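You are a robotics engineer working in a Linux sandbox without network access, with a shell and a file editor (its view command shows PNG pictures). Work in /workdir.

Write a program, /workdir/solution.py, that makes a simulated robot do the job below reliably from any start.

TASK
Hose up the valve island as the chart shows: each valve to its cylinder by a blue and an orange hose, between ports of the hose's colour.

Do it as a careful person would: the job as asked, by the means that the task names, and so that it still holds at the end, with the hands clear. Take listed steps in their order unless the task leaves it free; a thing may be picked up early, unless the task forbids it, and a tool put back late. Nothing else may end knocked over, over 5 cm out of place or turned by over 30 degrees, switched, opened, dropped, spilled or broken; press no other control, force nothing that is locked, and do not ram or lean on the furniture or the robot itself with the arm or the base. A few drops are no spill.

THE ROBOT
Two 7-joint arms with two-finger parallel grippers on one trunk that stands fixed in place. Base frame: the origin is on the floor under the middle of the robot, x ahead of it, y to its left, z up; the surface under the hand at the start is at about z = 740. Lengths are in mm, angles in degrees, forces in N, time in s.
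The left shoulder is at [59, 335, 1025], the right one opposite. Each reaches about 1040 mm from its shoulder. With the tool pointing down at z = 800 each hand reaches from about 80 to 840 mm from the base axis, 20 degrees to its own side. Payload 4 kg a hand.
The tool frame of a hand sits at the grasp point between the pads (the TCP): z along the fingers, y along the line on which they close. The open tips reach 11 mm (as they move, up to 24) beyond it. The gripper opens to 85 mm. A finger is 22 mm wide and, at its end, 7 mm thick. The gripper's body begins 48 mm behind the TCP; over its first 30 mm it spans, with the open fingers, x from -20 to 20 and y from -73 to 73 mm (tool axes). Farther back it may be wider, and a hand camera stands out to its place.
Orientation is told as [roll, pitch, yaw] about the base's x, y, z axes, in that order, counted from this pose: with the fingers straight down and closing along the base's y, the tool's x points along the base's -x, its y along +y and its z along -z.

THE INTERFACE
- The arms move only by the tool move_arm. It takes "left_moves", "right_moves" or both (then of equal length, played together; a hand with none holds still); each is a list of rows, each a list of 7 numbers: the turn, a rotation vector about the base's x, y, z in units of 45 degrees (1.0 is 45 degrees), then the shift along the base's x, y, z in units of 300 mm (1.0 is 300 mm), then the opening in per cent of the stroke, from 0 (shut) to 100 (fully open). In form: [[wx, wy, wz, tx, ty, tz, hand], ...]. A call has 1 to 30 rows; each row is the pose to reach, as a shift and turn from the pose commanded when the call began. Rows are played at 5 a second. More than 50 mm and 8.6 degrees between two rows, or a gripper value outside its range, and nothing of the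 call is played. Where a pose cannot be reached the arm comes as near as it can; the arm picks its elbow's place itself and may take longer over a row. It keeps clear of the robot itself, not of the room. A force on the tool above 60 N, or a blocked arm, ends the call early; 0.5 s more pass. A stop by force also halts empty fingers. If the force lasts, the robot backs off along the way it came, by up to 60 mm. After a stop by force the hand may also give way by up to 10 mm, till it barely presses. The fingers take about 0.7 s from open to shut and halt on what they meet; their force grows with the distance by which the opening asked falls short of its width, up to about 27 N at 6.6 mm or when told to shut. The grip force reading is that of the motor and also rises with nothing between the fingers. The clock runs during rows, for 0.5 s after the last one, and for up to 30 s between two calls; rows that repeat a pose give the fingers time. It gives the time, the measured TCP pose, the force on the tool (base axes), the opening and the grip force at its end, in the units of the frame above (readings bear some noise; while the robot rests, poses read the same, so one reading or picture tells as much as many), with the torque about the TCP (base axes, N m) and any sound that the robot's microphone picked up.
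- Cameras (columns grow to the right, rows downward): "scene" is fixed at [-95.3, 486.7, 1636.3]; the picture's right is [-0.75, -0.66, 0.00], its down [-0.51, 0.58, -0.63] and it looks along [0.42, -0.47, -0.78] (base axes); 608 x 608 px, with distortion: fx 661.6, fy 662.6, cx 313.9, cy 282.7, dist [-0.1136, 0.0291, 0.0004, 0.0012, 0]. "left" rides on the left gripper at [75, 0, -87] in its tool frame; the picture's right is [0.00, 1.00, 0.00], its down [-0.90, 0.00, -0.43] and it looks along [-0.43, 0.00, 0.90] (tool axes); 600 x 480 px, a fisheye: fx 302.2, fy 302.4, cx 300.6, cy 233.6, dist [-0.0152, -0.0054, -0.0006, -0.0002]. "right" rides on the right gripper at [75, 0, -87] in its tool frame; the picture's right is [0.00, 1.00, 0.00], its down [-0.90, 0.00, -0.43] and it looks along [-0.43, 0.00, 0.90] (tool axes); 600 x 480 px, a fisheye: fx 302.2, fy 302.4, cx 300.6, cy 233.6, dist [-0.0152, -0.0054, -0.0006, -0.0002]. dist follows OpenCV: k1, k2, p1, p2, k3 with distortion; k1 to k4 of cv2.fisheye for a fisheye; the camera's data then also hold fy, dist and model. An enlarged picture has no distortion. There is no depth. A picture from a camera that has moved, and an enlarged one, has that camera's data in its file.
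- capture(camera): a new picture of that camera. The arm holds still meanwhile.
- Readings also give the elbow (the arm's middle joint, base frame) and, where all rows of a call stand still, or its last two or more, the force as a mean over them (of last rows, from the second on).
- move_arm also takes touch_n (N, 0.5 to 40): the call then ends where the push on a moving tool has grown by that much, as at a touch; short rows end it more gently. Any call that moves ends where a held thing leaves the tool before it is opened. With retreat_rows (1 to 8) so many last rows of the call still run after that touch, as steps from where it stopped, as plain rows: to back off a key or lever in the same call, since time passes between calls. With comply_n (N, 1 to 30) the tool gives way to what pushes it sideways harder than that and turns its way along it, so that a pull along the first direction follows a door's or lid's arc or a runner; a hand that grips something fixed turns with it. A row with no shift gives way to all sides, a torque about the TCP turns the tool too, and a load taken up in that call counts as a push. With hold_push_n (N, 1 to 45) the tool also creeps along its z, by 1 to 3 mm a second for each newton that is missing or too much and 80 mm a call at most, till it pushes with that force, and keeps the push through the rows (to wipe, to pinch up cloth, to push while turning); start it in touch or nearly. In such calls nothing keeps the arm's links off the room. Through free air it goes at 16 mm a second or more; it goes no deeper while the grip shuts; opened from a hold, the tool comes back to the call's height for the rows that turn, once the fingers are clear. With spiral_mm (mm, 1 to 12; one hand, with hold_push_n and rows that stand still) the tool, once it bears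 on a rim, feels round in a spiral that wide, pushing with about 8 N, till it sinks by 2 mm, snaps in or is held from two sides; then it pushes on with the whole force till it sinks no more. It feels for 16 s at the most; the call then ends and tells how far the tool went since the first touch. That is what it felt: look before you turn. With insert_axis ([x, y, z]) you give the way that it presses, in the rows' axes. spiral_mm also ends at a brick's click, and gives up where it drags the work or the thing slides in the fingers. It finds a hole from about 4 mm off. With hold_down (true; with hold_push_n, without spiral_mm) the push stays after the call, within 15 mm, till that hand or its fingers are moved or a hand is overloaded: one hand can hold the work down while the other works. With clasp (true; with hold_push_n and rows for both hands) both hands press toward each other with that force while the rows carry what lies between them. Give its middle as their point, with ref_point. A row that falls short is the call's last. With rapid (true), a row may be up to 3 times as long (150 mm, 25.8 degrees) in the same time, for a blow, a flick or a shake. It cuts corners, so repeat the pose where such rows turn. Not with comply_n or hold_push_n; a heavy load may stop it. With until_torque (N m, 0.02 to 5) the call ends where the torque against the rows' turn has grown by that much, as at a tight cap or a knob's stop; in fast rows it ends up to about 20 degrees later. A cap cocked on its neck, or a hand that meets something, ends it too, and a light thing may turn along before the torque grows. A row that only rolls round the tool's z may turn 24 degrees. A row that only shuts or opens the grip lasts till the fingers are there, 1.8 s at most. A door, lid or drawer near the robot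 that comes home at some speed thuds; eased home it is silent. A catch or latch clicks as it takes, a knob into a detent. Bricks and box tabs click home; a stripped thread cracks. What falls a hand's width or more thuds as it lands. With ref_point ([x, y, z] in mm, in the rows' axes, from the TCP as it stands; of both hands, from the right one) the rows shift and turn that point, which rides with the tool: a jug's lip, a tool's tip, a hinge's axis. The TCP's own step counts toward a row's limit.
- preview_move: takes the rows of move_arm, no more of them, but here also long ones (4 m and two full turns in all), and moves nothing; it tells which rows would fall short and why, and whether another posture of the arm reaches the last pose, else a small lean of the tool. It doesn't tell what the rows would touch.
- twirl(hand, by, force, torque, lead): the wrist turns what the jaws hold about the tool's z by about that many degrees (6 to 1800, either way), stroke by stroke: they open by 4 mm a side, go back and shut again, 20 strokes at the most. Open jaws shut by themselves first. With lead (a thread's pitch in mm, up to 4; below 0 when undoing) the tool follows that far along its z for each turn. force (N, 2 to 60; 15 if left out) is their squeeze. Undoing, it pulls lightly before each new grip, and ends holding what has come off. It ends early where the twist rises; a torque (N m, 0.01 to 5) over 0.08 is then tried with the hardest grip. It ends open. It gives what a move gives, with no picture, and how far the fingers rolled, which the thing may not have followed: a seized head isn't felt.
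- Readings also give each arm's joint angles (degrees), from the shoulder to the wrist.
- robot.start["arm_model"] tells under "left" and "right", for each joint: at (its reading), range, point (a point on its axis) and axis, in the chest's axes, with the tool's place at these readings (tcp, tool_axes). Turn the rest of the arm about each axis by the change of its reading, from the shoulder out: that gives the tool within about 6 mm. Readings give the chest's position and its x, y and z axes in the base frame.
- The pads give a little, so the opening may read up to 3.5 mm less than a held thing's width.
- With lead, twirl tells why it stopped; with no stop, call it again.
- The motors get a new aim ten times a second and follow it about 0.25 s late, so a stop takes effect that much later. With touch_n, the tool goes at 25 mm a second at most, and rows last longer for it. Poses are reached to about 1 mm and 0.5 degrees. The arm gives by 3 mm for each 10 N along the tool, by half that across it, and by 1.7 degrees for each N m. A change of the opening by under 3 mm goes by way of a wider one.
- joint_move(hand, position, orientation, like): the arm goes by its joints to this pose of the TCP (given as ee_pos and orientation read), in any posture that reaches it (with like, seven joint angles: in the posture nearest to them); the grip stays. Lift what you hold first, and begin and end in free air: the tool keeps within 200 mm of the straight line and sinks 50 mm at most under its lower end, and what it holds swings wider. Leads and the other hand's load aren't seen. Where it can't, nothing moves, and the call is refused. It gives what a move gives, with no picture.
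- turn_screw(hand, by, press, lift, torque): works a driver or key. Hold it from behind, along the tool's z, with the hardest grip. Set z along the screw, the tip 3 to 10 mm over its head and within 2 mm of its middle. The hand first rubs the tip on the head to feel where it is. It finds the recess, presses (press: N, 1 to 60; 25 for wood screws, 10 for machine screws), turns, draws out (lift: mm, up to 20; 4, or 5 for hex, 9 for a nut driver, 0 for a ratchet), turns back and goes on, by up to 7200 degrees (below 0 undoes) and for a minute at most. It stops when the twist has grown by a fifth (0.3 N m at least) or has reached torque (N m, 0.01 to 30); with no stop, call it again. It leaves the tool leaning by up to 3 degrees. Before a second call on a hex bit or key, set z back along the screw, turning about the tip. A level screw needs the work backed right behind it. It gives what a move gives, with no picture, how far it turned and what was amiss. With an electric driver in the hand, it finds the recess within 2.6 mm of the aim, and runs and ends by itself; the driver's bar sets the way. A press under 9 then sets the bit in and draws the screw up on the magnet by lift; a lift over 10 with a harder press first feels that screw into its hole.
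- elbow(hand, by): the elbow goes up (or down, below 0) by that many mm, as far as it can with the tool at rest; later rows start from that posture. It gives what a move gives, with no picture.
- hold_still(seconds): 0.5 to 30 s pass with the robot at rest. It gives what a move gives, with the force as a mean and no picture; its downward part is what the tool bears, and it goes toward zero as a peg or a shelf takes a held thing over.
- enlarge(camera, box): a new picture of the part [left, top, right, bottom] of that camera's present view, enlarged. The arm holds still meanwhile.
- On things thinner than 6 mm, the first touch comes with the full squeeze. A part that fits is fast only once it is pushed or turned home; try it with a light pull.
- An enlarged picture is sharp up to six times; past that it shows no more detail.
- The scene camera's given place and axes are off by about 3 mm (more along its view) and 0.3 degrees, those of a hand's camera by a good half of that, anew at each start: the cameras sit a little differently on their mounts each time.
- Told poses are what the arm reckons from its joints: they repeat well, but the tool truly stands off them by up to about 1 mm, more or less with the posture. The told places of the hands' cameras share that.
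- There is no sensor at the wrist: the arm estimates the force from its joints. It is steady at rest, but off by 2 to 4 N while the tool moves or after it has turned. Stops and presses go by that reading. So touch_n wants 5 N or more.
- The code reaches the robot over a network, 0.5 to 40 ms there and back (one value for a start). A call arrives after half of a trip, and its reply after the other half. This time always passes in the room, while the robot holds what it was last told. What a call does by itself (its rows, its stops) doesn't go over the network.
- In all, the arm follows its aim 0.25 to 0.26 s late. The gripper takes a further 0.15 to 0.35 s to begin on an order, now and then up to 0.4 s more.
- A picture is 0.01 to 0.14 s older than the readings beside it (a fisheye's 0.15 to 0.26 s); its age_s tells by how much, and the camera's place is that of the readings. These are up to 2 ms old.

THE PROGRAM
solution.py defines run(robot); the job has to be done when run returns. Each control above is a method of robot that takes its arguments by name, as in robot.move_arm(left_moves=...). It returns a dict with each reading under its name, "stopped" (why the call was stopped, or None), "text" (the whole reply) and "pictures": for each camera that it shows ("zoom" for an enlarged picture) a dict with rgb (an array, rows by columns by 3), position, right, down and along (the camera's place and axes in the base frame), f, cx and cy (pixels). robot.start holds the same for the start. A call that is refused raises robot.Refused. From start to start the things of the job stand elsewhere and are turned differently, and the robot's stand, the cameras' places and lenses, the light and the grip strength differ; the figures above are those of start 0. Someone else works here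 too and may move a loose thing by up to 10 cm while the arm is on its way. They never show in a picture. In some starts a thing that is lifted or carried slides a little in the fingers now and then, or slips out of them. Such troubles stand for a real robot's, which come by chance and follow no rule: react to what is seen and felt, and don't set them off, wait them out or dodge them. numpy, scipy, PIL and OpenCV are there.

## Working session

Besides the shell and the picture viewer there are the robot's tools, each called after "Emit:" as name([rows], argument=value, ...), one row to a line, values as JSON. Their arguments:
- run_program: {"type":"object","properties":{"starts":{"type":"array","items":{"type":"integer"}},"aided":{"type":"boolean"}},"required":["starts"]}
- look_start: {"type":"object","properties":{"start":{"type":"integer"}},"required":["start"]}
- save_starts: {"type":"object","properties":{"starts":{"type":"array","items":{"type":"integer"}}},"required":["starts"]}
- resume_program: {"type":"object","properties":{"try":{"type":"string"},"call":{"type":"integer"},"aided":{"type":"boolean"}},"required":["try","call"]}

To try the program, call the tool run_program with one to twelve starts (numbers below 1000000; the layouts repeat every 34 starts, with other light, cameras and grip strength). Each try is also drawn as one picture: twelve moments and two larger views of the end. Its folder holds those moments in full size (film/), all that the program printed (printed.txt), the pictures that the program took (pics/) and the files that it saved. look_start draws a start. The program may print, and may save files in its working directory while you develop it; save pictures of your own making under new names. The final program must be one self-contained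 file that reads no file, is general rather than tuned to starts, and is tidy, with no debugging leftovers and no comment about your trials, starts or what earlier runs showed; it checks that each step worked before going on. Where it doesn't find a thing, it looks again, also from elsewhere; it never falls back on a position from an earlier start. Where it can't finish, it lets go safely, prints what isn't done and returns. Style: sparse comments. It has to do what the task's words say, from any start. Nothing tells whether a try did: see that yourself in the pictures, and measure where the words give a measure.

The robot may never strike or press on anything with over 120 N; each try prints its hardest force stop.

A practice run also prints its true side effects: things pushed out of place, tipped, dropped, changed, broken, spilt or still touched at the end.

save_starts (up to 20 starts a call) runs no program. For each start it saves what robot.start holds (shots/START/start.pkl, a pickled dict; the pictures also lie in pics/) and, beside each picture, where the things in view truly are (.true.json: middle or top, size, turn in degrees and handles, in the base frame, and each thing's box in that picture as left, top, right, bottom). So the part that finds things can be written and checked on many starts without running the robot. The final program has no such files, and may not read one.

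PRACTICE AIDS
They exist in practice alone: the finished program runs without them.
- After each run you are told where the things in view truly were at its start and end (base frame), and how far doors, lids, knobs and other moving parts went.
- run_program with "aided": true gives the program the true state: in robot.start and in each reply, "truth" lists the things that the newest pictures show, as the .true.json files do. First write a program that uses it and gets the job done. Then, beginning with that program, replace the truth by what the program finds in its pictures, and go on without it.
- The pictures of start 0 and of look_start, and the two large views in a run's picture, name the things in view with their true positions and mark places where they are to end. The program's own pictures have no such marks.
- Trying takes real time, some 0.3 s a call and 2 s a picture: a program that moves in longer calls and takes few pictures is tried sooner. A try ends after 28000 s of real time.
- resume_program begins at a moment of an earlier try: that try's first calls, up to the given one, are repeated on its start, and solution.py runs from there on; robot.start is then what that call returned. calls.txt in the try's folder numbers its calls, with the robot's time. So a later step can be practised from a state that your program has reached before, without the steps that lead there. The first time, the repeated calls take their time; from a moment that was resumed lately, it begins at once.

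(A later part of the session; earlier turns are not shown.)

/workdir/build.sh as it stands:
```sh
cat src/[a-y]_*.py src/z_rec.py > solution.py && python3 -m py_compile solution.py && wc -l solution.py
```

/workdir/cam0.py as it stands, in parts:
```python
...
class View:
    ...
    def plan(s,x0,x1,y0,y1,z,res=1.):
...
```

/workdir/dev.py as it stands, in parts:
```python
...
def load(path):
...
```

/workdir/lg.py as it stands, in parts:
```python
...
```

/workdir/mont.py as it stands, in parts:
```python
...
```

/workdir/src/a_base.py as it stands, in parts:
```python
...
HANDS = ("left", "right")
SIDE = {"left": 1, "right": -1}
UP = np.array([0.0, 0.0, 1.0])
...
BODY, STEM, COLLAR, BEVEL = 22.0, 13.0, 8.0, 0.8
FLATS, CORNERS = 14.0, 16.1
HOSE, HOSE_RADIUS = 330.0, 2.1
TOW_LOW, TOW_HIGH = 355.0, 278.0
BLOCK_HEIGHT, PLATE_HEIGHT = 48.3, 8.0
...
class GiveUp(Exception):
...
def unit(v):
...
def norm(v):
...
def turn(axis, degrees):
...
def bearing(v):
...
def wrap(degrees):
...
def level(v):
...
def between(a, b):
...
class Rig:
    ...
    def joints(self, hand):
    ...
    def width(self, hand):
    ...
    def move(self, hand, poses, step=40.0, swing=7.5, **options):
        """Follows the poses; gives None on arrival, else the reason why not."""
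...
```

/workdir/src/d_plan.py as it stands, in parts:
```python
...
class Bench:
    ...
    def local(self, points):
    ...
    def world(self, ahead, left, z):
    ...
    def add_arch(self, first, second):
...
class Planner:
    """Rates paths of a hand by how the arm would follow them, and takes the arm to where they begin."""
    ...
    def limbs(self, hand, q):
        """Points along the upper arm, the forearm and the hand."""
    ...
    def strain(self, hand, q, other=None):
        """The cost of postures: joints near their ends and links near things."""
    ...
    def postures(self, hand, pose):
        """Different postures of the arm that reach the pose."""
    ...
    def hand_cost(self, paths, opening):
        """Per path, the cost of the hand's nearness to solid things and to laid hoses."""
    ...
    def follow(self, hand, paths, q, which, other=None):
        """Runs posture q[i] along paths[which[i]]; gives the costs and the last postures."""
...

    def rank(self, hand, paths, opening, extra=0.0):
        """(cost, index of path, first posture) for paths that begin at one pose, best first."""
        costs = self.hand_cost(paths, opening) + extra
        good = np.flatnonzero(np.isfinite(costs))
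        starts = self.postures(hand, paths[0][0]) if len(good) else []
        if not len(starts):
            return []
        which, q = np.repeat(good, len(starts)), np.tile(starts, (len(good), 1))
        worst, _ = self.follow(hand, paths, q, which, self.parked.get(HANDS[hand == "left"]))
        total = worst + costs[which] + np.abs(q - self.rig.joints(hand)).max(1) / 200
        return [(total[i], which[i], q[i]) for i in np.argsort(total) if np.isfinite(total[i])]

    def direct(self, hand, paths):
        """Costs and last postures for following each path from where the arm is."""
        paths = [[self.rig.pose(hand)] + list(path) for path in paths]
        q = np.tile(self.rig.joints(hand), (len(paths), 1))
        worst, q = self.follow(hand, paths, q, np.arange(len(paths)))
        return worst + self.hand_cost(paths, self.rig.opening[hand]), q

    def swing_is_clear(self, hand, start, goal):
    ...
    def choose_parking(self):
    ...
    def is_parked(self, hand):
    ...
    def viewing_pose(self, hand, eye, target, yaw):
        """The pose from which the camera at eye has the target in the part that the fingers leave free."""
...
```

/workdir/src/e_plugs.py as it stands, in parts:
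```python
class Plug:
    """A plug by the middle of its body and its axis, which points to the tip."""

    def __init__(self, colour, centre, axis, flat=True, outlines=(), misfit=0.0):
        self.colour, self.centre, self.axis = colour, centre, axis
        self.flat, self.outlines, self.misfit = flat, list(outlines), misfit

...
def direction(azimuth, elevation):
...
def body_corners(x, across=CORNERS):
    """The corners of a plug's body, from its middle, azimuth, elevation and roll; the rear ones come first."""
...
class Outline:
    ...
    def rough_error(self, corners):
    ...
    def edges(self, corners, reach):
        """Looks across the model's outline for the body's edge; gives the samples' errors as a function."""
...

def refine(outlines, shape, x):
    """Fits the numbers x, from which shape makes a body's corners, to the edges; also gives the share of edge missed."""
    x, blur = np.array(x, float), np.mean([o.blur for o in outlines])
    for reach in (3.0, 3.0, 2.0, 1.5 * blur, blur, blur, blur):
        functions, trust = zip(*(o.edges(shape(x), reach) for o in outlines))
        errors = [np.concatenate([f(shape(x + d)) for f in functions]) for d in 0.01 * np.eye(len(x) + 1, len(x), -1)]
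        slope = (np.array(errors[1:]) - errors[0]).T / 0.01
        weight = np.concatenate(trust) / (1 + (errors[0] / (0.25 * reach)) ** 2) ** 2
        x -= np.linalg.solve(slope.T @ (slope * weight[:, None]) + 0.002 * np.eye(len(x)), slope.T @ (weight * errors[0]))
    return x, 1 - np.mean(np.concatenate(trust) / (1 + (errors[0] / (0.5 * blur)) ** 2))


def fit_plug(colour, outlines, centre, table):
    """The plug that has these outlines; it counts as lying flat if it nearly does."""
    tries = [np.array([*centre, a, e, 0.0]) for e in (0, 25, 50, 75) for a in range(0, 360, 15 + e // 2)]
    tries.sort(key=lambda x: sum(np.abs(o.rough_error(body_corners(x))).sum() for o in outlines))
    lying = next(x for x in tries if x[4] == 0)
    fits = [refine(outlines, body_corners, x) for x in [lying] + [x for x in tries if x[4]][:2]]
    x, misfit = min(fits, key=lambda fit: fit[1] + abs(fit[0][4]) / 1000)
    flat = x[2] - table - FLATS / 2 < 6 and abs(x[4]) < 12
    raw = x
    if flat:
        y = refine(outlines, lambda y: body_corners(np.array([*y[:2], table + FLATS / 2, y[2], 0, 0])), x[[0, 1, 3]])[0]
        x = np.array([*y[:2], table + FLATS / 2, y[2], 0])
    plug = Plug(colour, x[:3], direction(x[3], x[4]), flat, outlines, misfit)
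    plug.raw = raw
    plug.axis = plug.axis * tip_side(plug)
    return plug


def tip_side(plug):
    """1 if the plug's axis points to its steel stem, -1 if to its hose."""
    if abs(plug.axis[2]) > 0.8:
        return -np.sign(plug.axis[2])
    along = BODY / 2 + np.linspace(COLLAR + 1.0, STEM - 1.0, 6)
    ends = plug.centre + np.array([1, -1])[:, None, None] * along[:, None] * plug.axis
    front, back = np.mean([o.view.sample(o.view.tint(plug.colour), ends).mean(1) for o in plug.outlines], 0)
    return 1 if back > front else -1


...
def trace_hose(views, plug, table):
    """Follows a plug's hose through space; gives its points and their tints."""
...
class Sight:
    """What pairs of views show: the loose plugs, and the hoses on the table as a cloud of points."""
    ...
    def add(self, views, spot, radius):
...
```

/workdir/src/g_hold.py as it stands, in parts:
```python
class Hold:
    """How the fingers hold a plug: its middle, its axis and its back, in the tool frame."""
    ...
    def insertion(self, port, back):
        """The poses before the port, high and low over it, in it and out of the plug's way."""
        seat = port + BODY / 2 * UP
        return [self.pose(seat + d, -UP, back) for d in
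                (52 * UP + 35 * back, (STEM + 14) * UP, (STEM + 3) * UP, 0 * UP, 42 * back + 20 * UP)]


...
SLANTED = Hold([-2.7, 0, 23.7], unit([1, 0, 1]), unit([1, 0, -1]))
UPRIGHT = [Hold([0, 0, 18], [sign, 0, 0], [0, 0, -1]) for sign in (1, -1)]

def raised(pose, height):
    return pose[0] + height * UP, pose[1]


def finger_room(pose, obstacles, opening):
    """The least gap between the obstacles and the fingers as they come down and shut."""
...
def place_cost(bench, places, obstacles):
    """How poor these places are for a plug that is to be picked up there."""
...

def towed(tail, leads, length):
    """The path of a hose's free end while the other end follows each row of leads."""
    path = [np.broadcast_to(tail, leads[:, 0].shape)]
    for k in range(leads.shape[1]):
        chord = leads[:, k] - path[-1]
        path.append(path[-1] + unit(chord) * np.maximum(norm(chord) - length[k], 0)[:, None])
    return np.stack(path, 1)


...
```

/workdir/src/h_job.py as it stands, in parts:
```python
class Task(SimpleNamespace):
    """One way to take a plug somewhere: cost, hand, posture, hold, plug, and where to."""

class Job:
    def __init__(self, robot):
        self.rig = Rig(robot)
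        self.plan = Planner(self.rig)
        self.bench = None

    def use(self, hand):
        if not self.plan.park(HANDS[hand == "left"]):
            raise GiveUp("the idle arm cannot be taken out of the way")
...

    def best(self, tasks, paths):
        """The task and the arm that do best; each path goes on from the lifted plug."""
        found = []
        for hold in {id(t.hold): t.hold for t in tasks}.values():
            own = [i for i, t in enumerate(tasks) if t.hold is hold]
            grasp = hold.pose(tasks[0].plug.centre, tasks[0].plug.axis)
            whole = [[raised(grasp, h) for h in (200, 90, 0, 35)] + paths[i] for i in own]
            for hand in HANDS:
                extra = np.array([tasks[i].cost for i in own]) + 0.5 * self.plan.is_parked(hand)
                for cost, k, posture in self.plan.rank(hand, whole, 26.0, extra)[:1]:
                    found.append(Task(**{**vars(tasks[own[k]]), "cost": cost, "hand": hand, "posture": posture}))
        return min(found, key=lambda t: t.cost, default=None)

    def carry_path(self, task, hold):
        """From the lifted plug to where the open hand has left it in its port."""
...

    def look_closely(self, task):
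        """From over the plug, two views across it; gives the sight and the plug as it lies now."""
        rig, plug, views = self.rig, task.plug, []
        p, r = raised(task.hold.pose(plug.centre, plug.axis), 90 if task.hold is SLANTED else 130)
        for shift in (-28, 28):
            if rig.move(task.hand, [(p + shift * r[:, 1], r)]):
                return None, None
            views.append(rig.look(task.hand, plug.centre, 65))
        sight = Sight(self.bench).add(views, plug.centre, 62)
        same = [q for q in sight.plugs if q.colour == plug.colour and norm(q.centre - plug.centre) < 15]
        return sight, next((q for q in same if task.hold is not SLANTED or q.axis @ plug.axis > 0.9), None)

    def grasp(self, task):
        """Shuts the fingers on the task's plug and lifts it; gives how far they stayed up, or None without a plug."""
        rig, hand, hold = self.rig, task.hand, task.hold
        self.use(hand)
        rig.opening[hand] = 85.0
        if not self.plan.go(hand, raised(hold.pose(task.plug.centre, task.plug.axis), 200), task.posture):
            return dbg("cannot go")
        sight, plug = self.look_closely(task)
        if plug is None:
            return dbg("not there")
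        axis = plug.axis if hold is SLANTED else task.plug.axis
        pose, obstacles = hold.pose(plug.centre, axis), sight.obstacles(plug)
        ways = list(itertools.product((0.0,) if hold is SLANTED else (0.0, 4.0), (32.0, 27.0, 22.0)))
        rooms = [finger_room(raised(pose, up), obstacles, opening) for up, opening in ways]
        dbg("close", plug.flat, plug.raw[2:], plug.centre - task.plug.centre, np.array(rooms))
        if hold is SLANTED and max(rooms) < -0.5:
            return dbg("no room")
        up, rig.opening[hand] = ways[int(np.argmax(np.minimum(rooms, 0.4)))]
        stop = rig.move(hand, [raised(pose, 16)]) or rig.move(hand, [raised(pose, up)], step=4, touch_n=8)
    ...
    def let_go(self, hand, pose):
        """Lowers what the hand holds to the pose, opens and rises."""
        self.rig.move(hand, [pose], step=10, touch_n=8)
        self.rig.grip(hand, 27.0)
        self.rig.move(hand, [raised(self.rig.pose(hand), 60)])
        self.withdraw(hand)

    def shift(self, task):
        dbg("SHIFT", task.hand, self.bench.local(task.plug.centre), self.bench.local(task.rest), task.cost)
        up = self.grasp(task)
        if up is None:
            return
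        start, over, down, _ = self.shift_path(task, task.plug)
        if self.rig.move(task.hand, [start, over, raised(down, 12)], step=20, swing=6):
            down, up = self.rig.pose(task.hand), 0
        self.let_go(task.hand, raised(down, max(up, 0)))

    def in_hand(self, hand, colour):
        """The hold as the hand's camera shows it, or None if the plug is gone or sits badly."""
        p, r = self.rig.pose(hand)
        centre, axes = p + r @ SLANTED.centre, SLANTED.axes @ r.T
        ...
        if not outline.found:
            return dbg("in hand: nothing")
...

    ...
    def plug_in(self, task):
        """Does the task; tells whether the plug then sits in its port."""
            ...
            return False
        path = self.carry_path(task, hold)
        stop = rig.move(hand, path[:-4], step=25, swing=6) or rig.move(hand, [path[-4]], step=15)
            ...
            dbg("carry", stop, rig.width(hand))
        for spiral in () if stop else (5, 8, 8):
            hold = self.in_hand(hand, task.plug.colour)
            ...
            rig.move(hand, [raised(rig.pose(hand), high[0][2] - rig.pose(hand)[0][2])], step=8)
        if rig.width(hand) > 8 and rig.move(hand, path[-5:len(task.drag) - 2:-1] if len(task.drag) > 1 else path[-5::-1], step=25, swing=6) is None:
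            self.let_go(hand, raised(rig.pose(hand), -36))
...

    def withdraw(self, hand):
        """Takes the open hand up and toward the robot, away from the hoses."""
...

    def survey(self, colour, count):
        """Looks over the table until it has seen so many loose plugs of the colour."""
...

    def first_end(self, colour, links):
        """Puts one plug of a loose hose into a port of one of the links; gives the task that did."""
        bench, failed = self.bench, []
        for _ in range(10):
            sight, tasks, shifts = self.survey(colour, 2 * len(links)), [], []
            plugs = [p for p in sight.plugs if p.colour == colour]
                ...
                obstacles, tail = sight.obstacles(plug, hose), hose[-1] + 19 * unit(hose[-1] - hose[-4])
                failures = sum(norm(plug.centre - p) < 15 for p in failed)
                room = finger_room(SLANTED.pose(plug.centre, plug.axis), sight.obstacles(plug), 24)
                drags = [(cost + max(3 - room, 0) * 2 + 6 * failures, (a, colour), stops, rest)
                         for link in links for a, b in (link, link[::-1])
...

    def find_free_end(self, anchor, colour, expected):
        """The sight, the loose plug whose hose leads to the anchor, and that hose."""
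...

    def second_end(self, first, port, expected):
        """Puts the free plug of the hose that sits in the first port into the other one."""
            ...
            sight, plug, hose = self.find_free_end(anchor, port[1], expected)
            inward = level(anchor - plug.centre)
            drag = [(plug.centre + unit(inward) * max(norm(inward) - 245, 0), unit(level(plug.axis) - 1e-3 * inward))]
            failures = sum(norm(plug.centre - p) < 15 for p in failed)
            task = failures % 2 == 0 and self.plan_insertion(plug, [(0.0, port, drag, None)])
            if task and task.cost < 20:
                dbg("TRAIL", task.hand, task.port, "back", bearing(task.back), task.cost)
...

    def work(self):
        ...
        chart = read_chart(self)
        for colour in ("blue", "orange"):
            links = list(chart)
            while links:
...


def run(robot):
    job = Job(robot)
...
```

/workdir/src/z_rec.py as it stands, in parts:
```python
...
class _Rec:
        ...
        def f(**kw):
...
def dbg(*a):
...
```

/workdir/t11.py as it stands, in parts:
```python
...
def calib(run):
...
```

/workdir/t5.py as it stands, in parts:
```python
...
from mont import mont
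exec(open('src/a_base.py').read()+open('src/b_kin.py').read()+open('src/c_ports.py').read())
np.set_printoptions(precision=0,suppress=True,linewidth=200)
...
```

View /workdir/tmp/a.png

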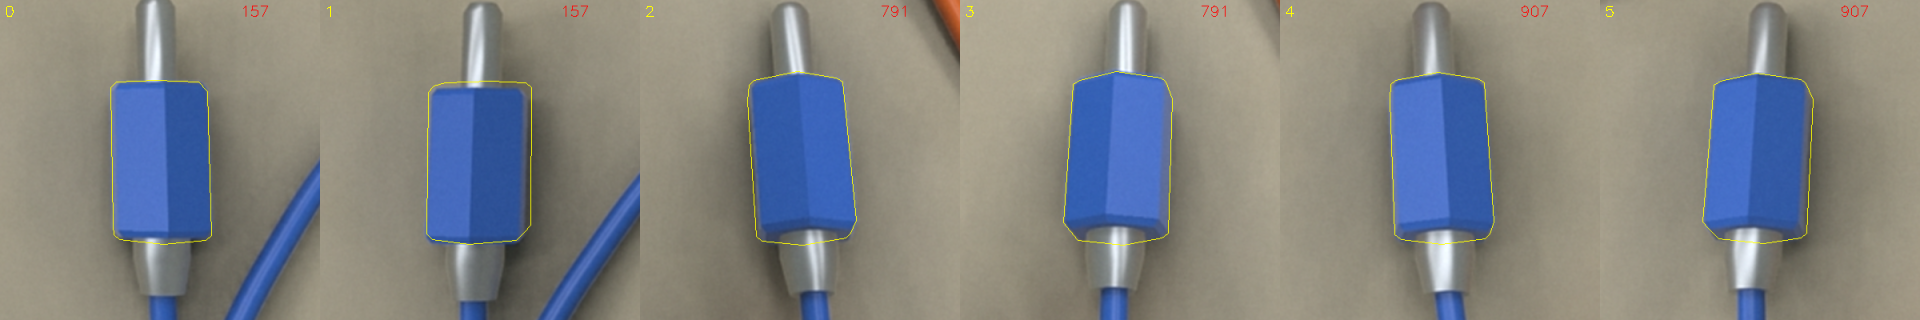

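```bash
cd /workdir && python3 - <<'E'
s=open('src/e_plugs.py').read()
a=s.index('def refine'); b=s.index('def tip_side')
s=s[:a]+'''def refine(outlines, shape, x):
    """Fits the numbers x, from which shape makes a body's corners, to the edges; also gives the share of edge missed."""
    x, blur = np.append(x, 0.0), np.mean([o.blur for o in outlines])
    # The last number lets two views disagree across the plane of their lines of sight.
    slack = np.array([[0.5], [-0.5]]) * unit(np.cross(outlines[0].sight, outlines[-1].sight))
    for reach in (3.0, 3.0, 2.0, 1.5 * blur, blur, blur, blur):
        functions, trust = zip(*(o.edges(shape(x[:-1]) + x[-1] * s, reach) for o, s in zip(outlines, slack)))
        errors = [np.concatenate([f(shape(y[:-1]) + y[-1] * s) for f, s in zip(functions, slack)])
                  for y in x + 0.01 * np.eye(len(x) + 1, len(x), -1)]
        slope = (np.array(errors[1:]) - errors[0]).T / 0.01
        weight = np.concatenate(trust) / (1 + (errors[0] / (0.25 * reach)) ** 2) ** 2
        x -= np.linalg.solve(slope.T @ (slope * weight[:, None]) + 0.002 * np.eye(len(x)), slope.T @ (weight * errors[0]))
    return x[:-1], 1 - np.mean(np.concatenate(trust) / (1 + (errors[0] / (0.5 * blur)) ** 2))


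'''+s[s.index('def fit_plug'):]
open('src/e_plugs.py','w').write(s)
E
sed -i 's/100<kw\[.box.\]\[2\]-kw\[.box.\]\[0\]<140/100<kw["box"][2]-kw["box"][0]<146/; s/155<kw/149<kw/' t14.py; python3 t14.py; python3 lg.py 010_start12 657 659 | cut -c1-100
```

```text
31 left free [746.9   91.07  -2.73  -2.76] 0.17 level [747.    91.11  -4.91] 0.26 range 223 sight.axis -6.1
58 right free [747.17 134.23   2.79  -1.39] 0.16 level [747.08 134.29  -1.32] 0.23 range 225 sight.axis 6.4
67 right free [747.78 314.21   0.09   2.7 ] 0.21 level [747.76 314.2    2.37] 0.21 range 246 sight.axis 17.7
85 right free [746.42 151.93   2.11  -4.2 ] 0.15 level [746.31 151.84  -4.24] 0.2 range 225 sight.axis 6.2
94 right free [747.39 332.11  -3.03   3.02] 0.22 level [747.46 332.13   3.02] 0.24 range 248 sight.axis 18.1
112 right free [747.8  319.49   0.13   2.06] 0.21 level [747.8  319.49   2.07] 0.21 range 248 sight.axis 17.9
130 right free [746.87 329.13  -5.56   3.69] 0.16 level [746.84 329.03   3.86] 0.29 range 232 sight.axis -9.0
139 right free [747.43 329.16  -3.99   2.26] 0.22 level [747.55 328.99   2.25] 0.24 range 247 sight.axis 17.8
157 right free [748.43 342.27  -5.38   4.27] 0.16 level [748.19 341.94   4.56] 0.26 range 223 sight.axis -6.2
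191 left free [745.79 264.15   1.66   3.56] 0.24 level [745.84 264.13   4.04] 0.25 range 248 sight.axis -17.6
210 left free [744.69 264.16   2.19   3.18] 0.26 level [744.67 264.19   3.65] 0.26 range 249 sight.axis -17.8
229 left free [744.85 264.11   2.27   2.78] 0.26 level [744.83 264.13   3.51] 0.26 range 249 sight.axis -17.7
272 left free [746.85 163.54  -0.27  -3.86] 0.29 level [746.85 163.55  -3.9 ] 0.28 range 247 sight.axis 17.7
318 left free [747.96 329.05  -1.21   3.75] 0.28 level [747.94 329.04   3.88] 0.28 range 245 sight.axis -17.3
364 left free [746.58 135.83   0.57   4.67] 0.28 level [746.31 135.81   1.66] 0.28 range 248 sight.axis 17.5
386 left free [746.12  85.84  -0.64  -4.45] 0.25 level [746.16  85.84  -4.85] 0.25 range 246 sight.axis 17.2
408 left free [746.91  73.43  -2.88  -5.42] 0.17 level [746.68  73.39  -3.1 ] 0.32 range 223 sight.axis -6.3
435 right free [747.44 118.06   1.56   7.83] 0.31 level [746.22 118.18   6.37] 0.36 range 228 sight.axis 5.7
487 left free [745.79 137.93  -0.79   4.07] 0.28 level [745.84 137.98   4.57] 0.27 range 248 sight.axis 17.8
527 left free [745.06 145.03  15.1    4.71] 0.25 level [743.57 146.93   2.62] 0.33 range 251 sight.axis 17.3
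572 right free [745.07 136.96   2.23   1.76] 0.21 level [744.97 137.08   2.04] 0.21 range 251 sight.axis -18.0
618 right free [747.2  127.64   0.02   4.43] 0.26 level [747.26 127.6    5.47] 0.25 range 247 sight.axis -17.9
659 left free [747.28 128.8   15.6   -3.26] 0.31 level [745.69 126.61   4.38] 0.28 range 248 sight.axis 18.3
681 left free [755.8   21.74  -8.55   7.7 ] 0.49 level [755.1   22.58   8.08] 0.5 range 244 sight.axis -18.0
704 right free [746.51  28.4    1.38   2.81] 0.27 level [746.62  28.38   5.  ] 0.23 range 225 sight.axis 6.0
731 right free [747.33 328.58  -1.14   3.98] 0.31 level [747.28 328.45   4.02] 0.3 range 247 sight.axis -17.8
753 right free [748.67  28.67 -17.77   6.16] 0.37 level [746.35  25.41  -0.23] 0.35 range 248 sight.axis -18.1
773 right free [749.06  26.98  -3.62  -5.66] 0.41 level [748.41  26.38  -3.33] 0.46 range 246 sight.axis -17.9
791 right free [747.16  59.33  11.11   2.67] 0.26 level [748.09  60.12   4.7 ] 0.31 range 226 sight.axis -5.7
824 right free [746.26 246.01   2.95   5.06] 0.25 level [745.39 246.98   5.03] 0.26 range 227 sight.axis 6.4
857 right free [746.46 247.57 -12.47   4.13] 0.15 level [747.09 246.1    4.2 ] 0.39 range 256 sight.axis -17.6
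876 right free [747.16 328.62   5.12   3.95] 0.34 level [746.96 329.03   3.91] 0.33 range 225 sight.axis -6.2
885 right free [748.02 328.46  15.26   2.37] 0.18 level [747.88 328.9    3.15] 0.34 range 247 sight.axis 17.9
907 right free [746.48 163.15  -8.54  -3.33] 0.3 level [746.43 164.13  -3.61] 0.33 range 226 sight.axis 6.2
944 right free [748.32   1.99  14.56   3.7 ] 0.17 level [748.39   3.07   3.68] 0.41 range 246 sight.axis 18.0
657 enlarge {'camera': 'left', 'box': [256, 113, 410, 268]} 712_zoom.png
658 move_arm {'left_moves': 4} 1071.4 [368.0, 211.4, 895.3] [0.2, 0.1, 126.2] F [2.7, -0.6, -1.0] w 
659 enlarge {'camera': 'left', 'box': [186, 114, 340, 268]} 714_zoom.png
```

```bash
cd /workdir && cp -r src src_v1 && python3 - <<'E'
s=open('src/e_plugs.py').read()
a=s.index('def fit_plug'); b=s.index('def tip_side')
s=s[:a]+'''def fit_plug(colour, outlines, centre, table):
    """The plug that has these outlines; one that nearly rests on the table is taken to do so."""
    tries = [np.array([*centre, a, e, 0.0]) for e in (0, 15, 35, 55, 75) for a in range(0, 360, 15 + e // 3)]
    tries.sort(key=lambda x: sum(np.abs(o.rough_error(body_corners(x))).sum() for o in outlines))
    lying = next(x for x in tries if x[4] == 0)
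    fits = [refine(outlines, body_corners, x) for x in [lying] + [x for x in tries if x[4]][:2]]
    x, misfit = min(fits, key=lambda fit: fit[1] + abs(fit[0][4]) / 500)
    resting = x[2] - table - FLATS / 2 < 4 + 2 * outlines[0].blur and abs(x[4]) < 22
    dbg_raw = x
    if resting:
        tilt = x[4] * (abs(x[4]) > 7 * max(outlines[0].blur / 0.7, 1))
        z = table + FLATS / 2 + 0.1 * abs(tilt)
        y = refine(outlines, lambda y: body_corners(np.array([*y[:2], z, y[2], tilt, 0])), x[[0, 1, 3]])[0]
        x = np.array([*y[:2], z, y[2], tilt])
    plug = Plug(colour, x[:3], direction(x[3], x[4]), resting, outlines, misfit)
    plug.dbg_raw = dbg_raw
    plug.axis = plug.axis * tip_side(plug)
    return plug


'''+s[b:]
s=s.replace('flat=True','resting=True').replace('self.flat, self.outlines, self.misfit = flat,','self.resting, self.outlines, self.misfit = resting,')
open('src/e_plugs.py','w').write(s)

s=open('src/g_hold.py').read()
s=s[:s.index('def towed')]+'''def landing_places(bench, port, partner, obstacles):
    """The best places (cost, place) for the free plug of a hose that sits in this port and is to go to the other."""
    ways = np.array([turn(UP, a) @ -bench.ahead for a in range(-63, 64, 3)])
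    places = level(port) + TETHER * ways
    detour = np.degrees(np.arccos(ways @ unit(partner - port)))
    costs = place_cost(bench, places, obstacles) + (detour / 60) ** 2
    best = int(np.argmin(costs))
    other = int(np.argmin(costs + 100 * (norm(places - places[best]) < 60)))
    return [(costs[i], places[i]) for i in (best, other)]
'''
s=s.replace('(52 * UP + 35 * back, (STEM + 14) * UP,','((STEM + 18) * UP + 65 * back, (STEM + 14) * UP,')
open('src/g_hold.py','w').write(s)
s=open('src/a_base.py').read()
s=s.replace('TOW_LOW, TOW_HIGH = 355.0, 278.0','SPAN, TETHER, HANGING = 355.0, 272.0, 395.0')
open('src/a_base.py','w').write(s)
E
grep -n "TOW_\|\.flat\|\.raw" src/*.py
```

```text
src/d_plan.py:156:            live = np.flatnonzero(np.isfinite(worst))
src/d_plan.py:168:        good = np.flatnonzero(np.isfinite(costs))
src/h_job.py:102:            pivot = here - TOW_LOW * plug.axis
src/h_job.py:103:            ways = [(turn(UP, a) @ plug.axis, TOW_LOW + d) for a in range(-40, 41, 4) for d in (0, 40, 80, 120)]
src/h_job.py:148:        dbg("close", plug.flat, plug.raw[2:], plug.centre - task.plug.centre, np.array(rooms))
src/h_job.py:316:                    dbg("  cand", bench.local(plug.centre), plug.axis, plug.flat, norm(level(plug.centre - top)), found[-1][0], tint.mean(), hose[:, 2].max())
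```

```bash
cd /workdir && python3 - <<'E'
s=open('src/d_plan.py').read()
a=s.index('    def rank('); b=s.index('    def direct(')
s=s[:a]+'''    def choose(self, hand, opening, beginning, endings, extra):
        """The best (cost, index of the ending, first posture) for paths that begin alike; None if there is none."""
        other, base = self.parked[HANDS[hand == "left"]], self.hand_cost([beginning], opening)[0]
        starts = self.postures(hand, beginning[0]) if np.isfinite(base) else []
        if not len(starts):
            return None
        early, middles = self.follow(hand, [beginning], starts, np.zeros(len(starts), int), other)
        paths = [beginning[-1:] + ending for ending in endings]
        which, first = np.indices((len(paths), len(starts))).reshape(2, -1)[:, np.tile(np.isfinite(early), len(paths))]
        if not len(which):
            return None
        late, _ = self.follow(hand, paths, middles[first], which, other)
        total = base + np.maximum(early[first], late) + np.array(extra)[which]
        total += np.abs(starts[first] - self.rig.joints(hand)).max(1) / 200
        best, tried = (np.inf,), set()
        for i in np.argsort(total):
            if total[i] < best[0] and which[i] not in tried:
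                tried.add(which[i])
                cost = total[i] + self.hand_cost([paths[which[i]]], opening)[0]
                best = min(best, (cost, which[i], starts[first[i]]), key=lambda b: b[0])
        return best if len(best) > 1 else None

'''+s[b:]
open('src/d_plan.py','w').write(s)

s=open('src/h_job.py').read()
a=s.index('    def best('); b=s.index('    def look_closely(')
s=s[:a]+'''    def best(self, tasks):
        """The best of the tasks, which take one plug by one hold and lift it alike, with its arm; or None."""
        first, found = tasks[0], []
        grasp = first.hold.pose(first.plug.centre, first.axis)
        beginning = [raised(grasp, h) for h in (200, 90, 0, 35)] + [first.hold.pose(*at) for at in first.lift]
        endings = [self.way(t, t.hold) + self.finish(t, t.hold) for t in tasks]
        for hand in HANDS:
            choice = self.plan.choose(hand, 26.0, beginning, endings, [t.cost for t in tasks])
            if choice:
                cost = choice[0] + 0.5 * self.plan.is_parked(hand)
                found.append(Task(**{**vars(tasks[choice[1]]), "cost": cost, "hand": hand, "posture": choice[2]}))
        return cheapest(found)

    @staticmethod
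    def way(task, hold):
        return [hold.pose(*at) for at in task.way]

    def finish(self, task, hold):
        if task.port:
            return hold.insertion(self.bench.port(task.port), task.back)
        return [raised(self.way(task, hold)[-1], 160)]

    def plan_first(self, plug, tail, goals):
        """The best way to lift a loose hose and to put this plug into a port; goals are (cost, port, resting place)."""
        bench, tasks = self.bench, []
        lift = hoist(bench, plug, tail)
        for (cost, port, rest), lean in itertools.product(goals, LEANS):
            back, inward = turn(UP, lean) @ -bench.ahead, unit(level(bench.port(port) - rest))
            twist = wrap(bearing(back) - bearing(inward))
            for way in lay_down(bench, lift[-1], rest, inward):
                way += stand_up(bench, way[-1], bench.port(port), back)
                tasks.append(Task(cost=cost + (twist / 100) ** 2 + (lean / 60) ** 2, hold=SLANTED, plug=plug, axis=plug.axis,
                                  lift=lift, way=way, port=port, back=back, rest=rest))
        return self.best(tasks)

    def plan_second(self, plug, anchor, port):
        """The best way to put the free plug of the hose that sits at the anchor into the port."""
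        bench, tasks = self.bench, []
        inward = level(anchor - plug.centre)
        lift = [(level(plug.centre) + unit(inward) * max(norm(inward) - 260, 0) + (bench.table + 110) * UP, plug.axis)]
        for lean in LEANS:
            back = turn(UP, lean) @ -bench.ahead
            twist = wrap(bearing(back) - bearing(plug.axis))
            tasks.append(Task(cost=(twist / 70) ** 2 + (lean / 60) ** 2, hold=SLANTED, plug=plug, axis=plug.axis, lift=lift,
                              way=stand_up(bench, lift[-1], bench.port(port), back), port=port, back=back))
        return self.best(tasks)

    def plan_shift(self, plug, obstacles, anchor):
        """The best way to lay the free plug of the hose that sits at the anchor down at a clear place."""
        bench, here = self.bench, level(plug.centre)
        axes = np.array([turn(UP, a) @ -bench.ahead for a in range(-64, 65, 4)] * 2)
        places = level(anchor) + axes * np.repeat([245, 270], len(axes) // 2)[:, None]
        costs = place_cost(bench, places, obstacles) + norm(places - here) / 120 + 5 * (norm(places - here) < 30)
        chosen = []
        for i in np.argsort(costs):
            if len(chosen) < 5 and all(norm(places[i] - places[j]) > 35 for j in chosen):
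                chosen.append(i)
        axis, height = unit(level(plug.axis) + 1e-3 * bench.left), max(bench.table + 85, plug.centre[2] + 35)
        ways = [[(places[i] + z * UP, axes[i]) for z in (bench.table + 85, bench.table + FLATS / 2 + 0.5)] for i in chosen]
        return cheapest(self.best([Task(cost=costs[i], hold=hold, plug=plug, axis=axis, lift=[(here + height * UP, axis)],
                                        way=way, port=None, rest=places[i]) for i, way in zip(chosen, ways)]) for hold in UPRIGHT)

'''+s[b:]
s=s.replace('''task.hold.pose(plug.centre, plug.axis), 90 if''','''task.hold.pose(plug.centre, task.axis), 90 if''')
s=s.replace('raised(hold.pose(task.plug.centre, task.plug.axis), 200)','raised(hold.pose(task.plug.centre, task.axis), 200)')
s=s.replace('axis = plug.axis if hold is SLANTED else task.plug.axis','axis = plug.axis if hold is SLANTED else task.axis')
s=s.replace('plug.flat, plug.raw[2:]','plug.resting, plug.dbg_raw[2:]').replace('plug.flat','plug.resting')
a=s.index('        start, over, down, _ = self.shift_path'); b=s.index('    def in_hand(')
s=s[:a]+'''        *path, down = [task.hold.pose(*at) for at in task.lift + task.way]
        if self.rig.move(task.hand, path + [raised(down, 12)], step=20, swing=6):
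            down, up = self.rig.pose(task.hand), 0
        self.let_go(task.hand, raised(down, max(up, 0)))

'''+s[b:]
a=s.index('        path = self.carry_path(task, hold)'); b=s.index('        for spiral in ()')
s=s[:a]+'''        path = [hold.pose(*at) for at in task.lift + task.way] + self.finish(task, hold)[:2]
        stop = None
        for k, pose in enumerate(path):
            stop = stop or rig.move(hand, [pose], step=25, swing=6)
            observe(self, hand, k)
        if stop:
            dbg("carry", stop, rig.width(hand))
'''+s[b:]
s=s.replace('''                self.withdraw(hand)
                return True''','''                self.withdraw(hand)
                observe(self, hand, "done")
                return True''')
a=s.index('        if rig.width(hand) > 8 and rig.move(hand, path[-5'); b=s.index('    def withdraw(')
s=s[:a]+'''        raise GiveUp("insertion failed")

'''+s[b:]
a=s.index('    def first_end('); b=s.index('    def find_free_end(')
s=s[:a]+'''    def first_end(self, colour, link, count):
        """Puts one plug of a loose hose into one of the link's ports; gives the task that did."""
        bench, failed = self.bench, []
        ports = [(index, colour) for index in link]
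        for _ in range(3):
            sight, options = self.survey(colour, count), []
            for plug in (p for p in sight.plugs if p.colour == colour):
                hose = trace_hose(sight.views, plug, bench.table)[0]
                obstacles, tail = sight.obstacles(plug, hose), hose[-1] + 19 * unit(hose[-1] - hose[-4])
                room = finger_room(SLANTED.pose(plug.centre, plug.axis), sight.obstacles(plug), 24)
                cost = max(4 - room, 0) * 2 + 6 * sum(norm(plug.centre - p) < 15 for p in failed)
                goals = [(cost + more, a, rest) for a, b in (ports, ports[::-1])
                         for more, rest in landing_places(bench, bench.port(a), bench.port(b), obstacles)]
                options.append((min(goal[0] for goal in goals), plug, tail, goals))
            task = None
            for least, plug, tail, goals in sorted(options, key=lambda option: option[0]):
                if task is None or task.cost > least + 4:
                    new = self.plan_first(plug, tail, goals)
                    dbg("  cand", bench.local(plug.centre), least, new and new.cost)
                    task = cheapest([task, new])
            if task is None:
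                raise GiveUp(f"no loose {colour} hose was found within reach")
            dbg("LEAD", task.hand, task.port, bench.local(task.plug.centre), "rest", bench.local(task.rest), "back", bearing(task.back), task.cost)
            if self.plug_in(task):
                return task
            failed.append(task.plug.centre)
        raise GiveUp(f"no {colour} plug could be put in")

'''+s[b:]
a=s.index('            inward = level(anchor - plug.centre)\n            drag'); b=s.index('            if task and task.cost < 20')
s=s[:a]+'''            failures = sum(norm(plug.centre - p) < 15 for p in failed)
            task = failures % 2 == 0 and self.plan_second(plug, anchor, port)
'''+s[b:]
s=s.replace('''        for _ in range(10):
            sight, plug, hose''','''        for _ in range(4):
            sight, plug, hose''')
a=s.index('        for colour in ("blue", "orange"):\n            links'); b=s.index('def run(robot)')
s=s[:a]+'''        links = sorted(chart, key=lambda link: (link[0] != self.bench.valves[1], -abs(link[0] - link[1])))
        for colour in ("blue", "orange"):
            for k, link in enumerate(links):
                task = self.first_end(colour, link, 2 * (len(links) - k))
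                port = sum(link) - task.port[0], colour
                self.second_end(task.port, port, task.rest)
                self.bench.add_arch(task.port, port)


'''+s[b:]
s=s.replace('''class Job:''','''def cheapest(tasks):
    return min(filter(None, tasks), key=lambda task: task.cost, default=None)


class Job:''')
open('src/h_job.py','w').write(s)

s=open('src/g_hold.py').read()
s=s.replace('''

def raised(''','''LEANS = (-50, -25, 0, 25, 50)


def raised(''',1)
s+='''

def hoist(bench, plug, tail):
    """The (middle, axis) of a plug as it peels its hose off the table, till the other end hangs free."""
    ahead, left, _ = bench.local(tail + 60 * unit(plug.centre - tail))
    top, start = bench.world(np.clip(ahead, -200, -130), left, 0), level(plug.centre)
    axis = unit(level(plug.axis) + 1e-3 * bench.left)
    return [(start + t * (top - start) + (bench.table + h * HANGING) * UP, axis) for t, h in ((0.16, 0.47), (0.52, 0.78), (1, 1))]


def lay_down(bench, start, rest, inward):
    """Ways, turning either way round, for a plug to lower its hanging hose so that the other end comes to lie at rest."""
    down = [(rest + s * inward + (bench.table + h) * UP, inward) for s, h in ((35, HANGING), (50, 335), (125, 275))]
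    swing = wrap(bearing(inward) - bearing(start[1]))
    swings = [swing] + [swing - 360 * np.sign(swing)] * int(abs(swing) > 125)
    return [[((start[0] + down[0][0]) / 2, turn(UP, a / 2) @ start[1])] + down for a in swings]


def stand_up(bench, start, port, back):
    """The (middle, axis, back) of a plug as it turns upright on its way to the front of a port."""
    first, last = (Hold(np.zeros(3), *axes).axes.T for axes in ((start[1], unit(UP - start[1][2] * start[1])), (-UP, back)))
    half = Rotation.from_rotvec(between(first, last) / 2, degrees=True).as_matrix() @ first
    end = level(port) + 85 * back + (bench.table + 150) * UP
    return [((start[0] + end) / 2, half[:, 0], half[:, 2]), (end, -UP, back)]
'''
open('src/g_hold.py','w').write(s)

s=open('src/z_rec.py').read()
s+='''
def _choose_parking(self):
    for hand in HANDS:
        best = []
        for yaw in range(0, 360, 30):
            pose = self.viewing_pose(hand, np.array([330.0, -80 + 560.0 * SIDE[hand], 1090.0]), np.array([520.0, -80, 900]), yaw)
            q = self.postures(hand, pose)
            if len(q):
                c = self.strain(hand, q) + np.abs(q[:, 2:5:2]).sum(1) / 50 - self.limbs(hand, q)[:, :, 1].mean(1) * SIDE[hand] / 50
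                best.append((c.min(), q[c.argmin()]))
        self.parked[hand] = min(best, key=lambda b: b[0])[1]
Planner.choose_parking = _choose_parking
def observe(job, hand, tag):
    job.rig.robot.capture(camera=HANDS[hand == "left"]); dbg("   obs", tag)
'''
open('src/z_rec.py','w').write(s)
E
sh build.sh; cat > t15.py <<'E'
# offline planning on a recorded survey
from t11 import *
import sys,time
run=sys.argv[1]; L,b,V=calib(run)
class R: start=L[0][2]; Refused=Exception
for p in R.start['pictures'].values():
    for k in('position','right','down','along'): p[k]=np.array(p[k])
exec(open('src/z_rec.py').read().split("def _choose_parking")[1].join(["def _choose_parking",""]))
job=Job(R); job.bench=job.plan.bench=b; job.plan.choose_parking(); print(job.plan.parked)
S=Sight(b); S.add([V[20],V[22]],b.world(-115,380,740),190); S.add([V[24],V[26]],b.world(-115,90,740),190)
job.survey=lambda c,n:S
job.plug_in=lambda t:True
for link in ((2,5),(3,0),(1,4)):
    t=time.time(); job.first_end('blue',link,6); print(time.time()-t)
E
python3 t15.py 010_start12
```

```text
1428 solution.py
{'left': array([ 57.71, -49.65,  84.63, 120.64, -19.58,  66.71, -35.3 ]), 'right': array([-88.23,  64.02, -45.14,  74.11, -22.95, 101.84, 143.27])}
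  cand [-186.1   506.29  747.01] 0.5643898205858017 4.919523800655639
  cand [-39.87 463.98 747.01] 0.5643898205858017 2.6007699321510733
LEAD right (2, 'blue') [-39.87 463.98 747.01] rest [-152.34 -192.37    0.  ] back 155.05360711842982 2.6007699321510733
4.686814546585083
  cand [-186.1   506.29  747.01] 0.5643627164554443 4.9194966965252815
  cand [-39.87 463.98 747.01] 0.5643627164554443 4.081449790421622
LEAD right (0, 'blue') [-39.87 463.98 747.01] rest [-152.37   -7.56    0.  ] back 155.05360711842982 4.081449790421622
4.333388805389404
  cand [-191.96   54.75  747.01] 0.5644878575712173 6.891033652839917
  cand [-186.1   506.29  747.01] 0.9177515345800251 5.272885514649863
  cand [-39.87 463.98 747.01] 0.9177515345800251 3.859958391004069
LEAD right (1, 'blue') [-39.87 463.98 747.01] rest [-152.34 -154.42    0.  ] back 155.05360711842982 3.859958391004069
6.725059509277344
```

Emit:
run_program(starts=[12,0])

```text
start 12: the program ran to its end; ended at 6 s after 1 calls; force stops 0; side effects: none; picture: runs/011_start12/film.png
truly, at the start (base frame, mm): blue air hose middle [387.0, 224.0, 744.0]; blue hose plug middle [368.0, 41.0, 747.0], turned -8.0 degrees; blue hose plug middle [383.0, 408.0, 747.0], turned -1.0 degrees; blue air hose middle [382.0, 136.0, 743.0]; blue hose plug middle [378.0, -48.0, 747.0], turned 1.0 degrees; blue hose plug middle [374.0, 320.0, 747.0], turned -2.0 degrees; blue air hose middle [517.0, 182.0, 743.0]; blue hose plug middle [493.0, -1.0, 747.0], turned -6.0 degrees; blue hose plug middle [529.0, 366.0, 747.0], turned -6.0 degrees; orange air hose middle [346.0, -393.0, 743.0]; orange hose plug middle [328.0, -209.0, 747.0], turned 4.0 degrees; orange hose plug middle [352.0, -577.0, 747.0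], turned 4.0 degrees; orange air hose middle [417.0, -373.0, 744.0]; orange hose plug middle [422.0, -189.0, 747.0], turned -4.0 degrees; orange hose plug middle [401.0, -557.0, 747.0], turned -3.0 degrees; orange air hose middle [418.0, -281.0, 743.0]
truly, at the end (base frame, mm): blue air hose middle [387.0, 224.0, 744.0]; blue hose plug middle [368.0, 41.0, 747.0], turned -8.0 degrees; blue hose plug middle [383.0, 408.0, 747.0], turned -1.0 degrees; blue air hose middle [382.0, 136.0, 743.0]; blue hose plug middle [378.0, -48.0, 747.0], turned 1.0 degrees; blue hose plug middle [374.0, 320.0, 747.0], turned -2.0 degrees; blue air hose middle [517.0, 182.0, 743.0]; blue hose plug middle [493.0, -1.0, 747.0], turned -6.0 degrees; blue hose plug middle [529.0, 366.0, 747.0], turned -6.0 degrees; orange air hose middle [346.0, -393.0, 743.0]; orange hose plug middle [328.0, -209.0, 747.0], turned 4.0 degrees; orange hose plug middle [352.0, -577.0, 747.0], turned 4.0 degrees; orange air hose middle [417.0, -373.0, 744.0]; orange hose plug middle [422.0, -189.0, 747.0], turned -4.0 degrees; orange hose plug middle [401.0, -557.0, 747.0], turned -3.0 degrees; orange air hose middle [418.0, -281.0, 743.0]
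Not done: the idle arm cannot be taken out of the way

start 0: the program ran to its end; ended at 6 s after 1 calls; force stops 0; side effects: none; picture: runs/011_start0/film.png
truly, at the start (base frame, mm): blue air hose middle [251.0, 132.0, 743.0]; blue hose plug middle [258.0, -52.0, 747.0], turned 4.0 degrees; blue hose plug middle [232.0, 316.0, 747.0], turned 4.0 degrees; blue air hose middle [325.0, 200.0, 743.0]; blue hose plug middle [322.0, 19.0, 747.0], turned 14.0 degrees; blue hose plug middle [323.0, 383.0, 747.0], turned 6.0 degrees; blue air hose middle [330.0, 168.0, 744.0]; blue hose plug middle [369.0, -9.0, 747.0], turned 2.0 degrees; blue hose plug middle [275.0, 341.0, 747.0], turned 2.0 degrees; orange air hose middle [313.0, -437.0, 743.0]; orange hose plug middle [271.0, -257.0, 747.0], turned 11.0 degrees; orange hose plug middle [344.0, -619.0, 747.0], turned 11.0 degrees; orange air hose middle [361.0, -269.0, 744.0]; orange hose plug middle [307.0, -93.0, 747.0], turned 9.0 degrees; orange hose plug middle [415.0, -446.0, 747.0], turned 17.0 degrees; orange air hose middle [355.0, -346.0, 743.0]
truly, at the end (base frame, mm): blue air hose middle [251.0, 132.0, 743.0]; blue hose plug middle [258.0, -52.0, 747.0], turned 4.0 degrees; blue hose plug middle [232.0, 316.0, 747.0], turned 4.0 degrees; blue air hose middle [325.0, 200.0, 743.0]; blue hose plug middle [322.0, 19.0, 747.0], turned 14.0 degrees; blue hose plug middle [323.0, 383.0, 747.0], turned 6.0 degrees; blue air hose middle [330.0, 168.0, 744.0]; blue hose plug middle [369.0, -9.0, 747.0], turned 2.0 degrees; blue hose plug middle [275.0, 341.0, 747.0], turned 2.0 degrees; orange air hose middle [313.0, -437.0, 743.0]; orange hose plug middle [271.0, -257.0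, 747.0], turned 11.0 degrees; orange hose plug middle [344.0, -619.0, 747.0], turned 11.0 degrees; orange air hose middle [361.0, -269.0, 744.0]; orange hose plug middle [307.0, -93.0, 747.0], turned 9.0 degrees; orange hose plug middle [415.0, -446.0, 747.0], turned 17.0 degrees; orange air hose middle [355.0, -346.0, 743.0]
Not done: the idle arm cannot be taken out of the way
```

```bash
cd /workdir && python3 lg.py 011_start12 0 3 j | cut -c1-400; python3 - <<'E'
import json
L=json.load(open('/workdir/runs/011_start12/log.json')); print(L[1][1])
E
```

```text
0 start {} 0.0 [526.7, -240.0, 1004.7] [0.0, 0.0, 0.0] F [0.0, 0.0, 0.0] w 85.1 [-20.1, 34.0, -53.1, 81.4, 27.2, 78.1, 146.1] ''
1 joint_move {'hand': 'right'} 6.5 [373.4, -576.9, 1004.0] [60.0, 67.4, -44.6] F [-1.5, -5.1, 2.9] w 85.1 [-88.8, 64.5, -46.4, 74.2, -22.3, 101.4, 142.5] ''
{'hand': 'right', 'position': [373.8500120670728, -576.7718428781233, 1003.8328566755922], 'orientation': [59.967442311260754, 67.40506842677603, -44.38738581091236], 'like': [-88.2301898649493, 64.01833730809274, -45.135378576902056, 74.11176593282553, -22.95257872343, 101.84483224370027, 143.2676658012513]}
```

```bash
cd /workdir && python3 - <<'E'
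s=open('src/z_rec.py').read()
s=s.replace("np.array([330.0, -80 + 560.0 * SIDE[hand], 1090.0])","np.array([380.0, -80 + 580.0 * SIDE[hand], 1200.0])")
s=s.replace("+ np.abs(q[:, 2:5:2]).sum(1) / 50 -","+ np.abs(q[:, :6] - [0, 10, 0, 100, 0, 70]).max(1) / 10 -")
open('src/z_rec.py','w').write(s)
E
sh build.sh; cat >> t15.py <<'E'
for h in HANDS: print(job.plan.swing_is_clear(h,job.rig.joints(h),job.plan.parked[h]), job.plan.limbs(h,job.plan.parked[h][None])[0][[3,7,11]])
E
python3 t15.py 010_start12
```

```text
1428 solution.py
{'left': array([ 67.53, -39.33,  80.99,  96.14, -19.  ,  84.15, -51.44]), 'right': array([ 75.04, -62.92,  76.59,  74.88,   3.39, 100.32, -32.62])}
  cand [-186.1   506.29  747.01] 0.5643898205858017 2.4695933809883104
LEAD right (2, 'blue') [-186.1   506.29  747.01] rest [-152.34 -192.37    0.  ] back 130.05360711845483 2.4695933809883104
2.678568124771118
  cand [-186.1   506.29  747.01] 0.5643627164554443 2.6902550892842148
LEAD right (0, 'blue') [-186.1   506.29  747.01] rest [-152.37   -7.56    0.  ] back 155.05360711842982 2.6902550892842148
3.2460126876831055
  cand [-191.96   54.75  747.01] 0.5644878575712173 6.891033652839917
  cand [-186.1   506.29  747.01] 0.9177515345800251 2.8229550949825337
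LEAD right (1, 'blue') [-186.1   506.29  747.01] rest [-152.34 -154.42    0.  ] back 130.05360711845483 2.8229550949825337
4.27710485458374
True [[ -30.03  575.98 1354.22]
 [ 278.8   634.28 1363.37]
 [ 347.47  435.61 1232.54]]
True [[ -25.96 -691.88 1221.65]
 [ 247.93 -804.44 1327.36]
 [ 326.07 -602.59 1207.12]]
```

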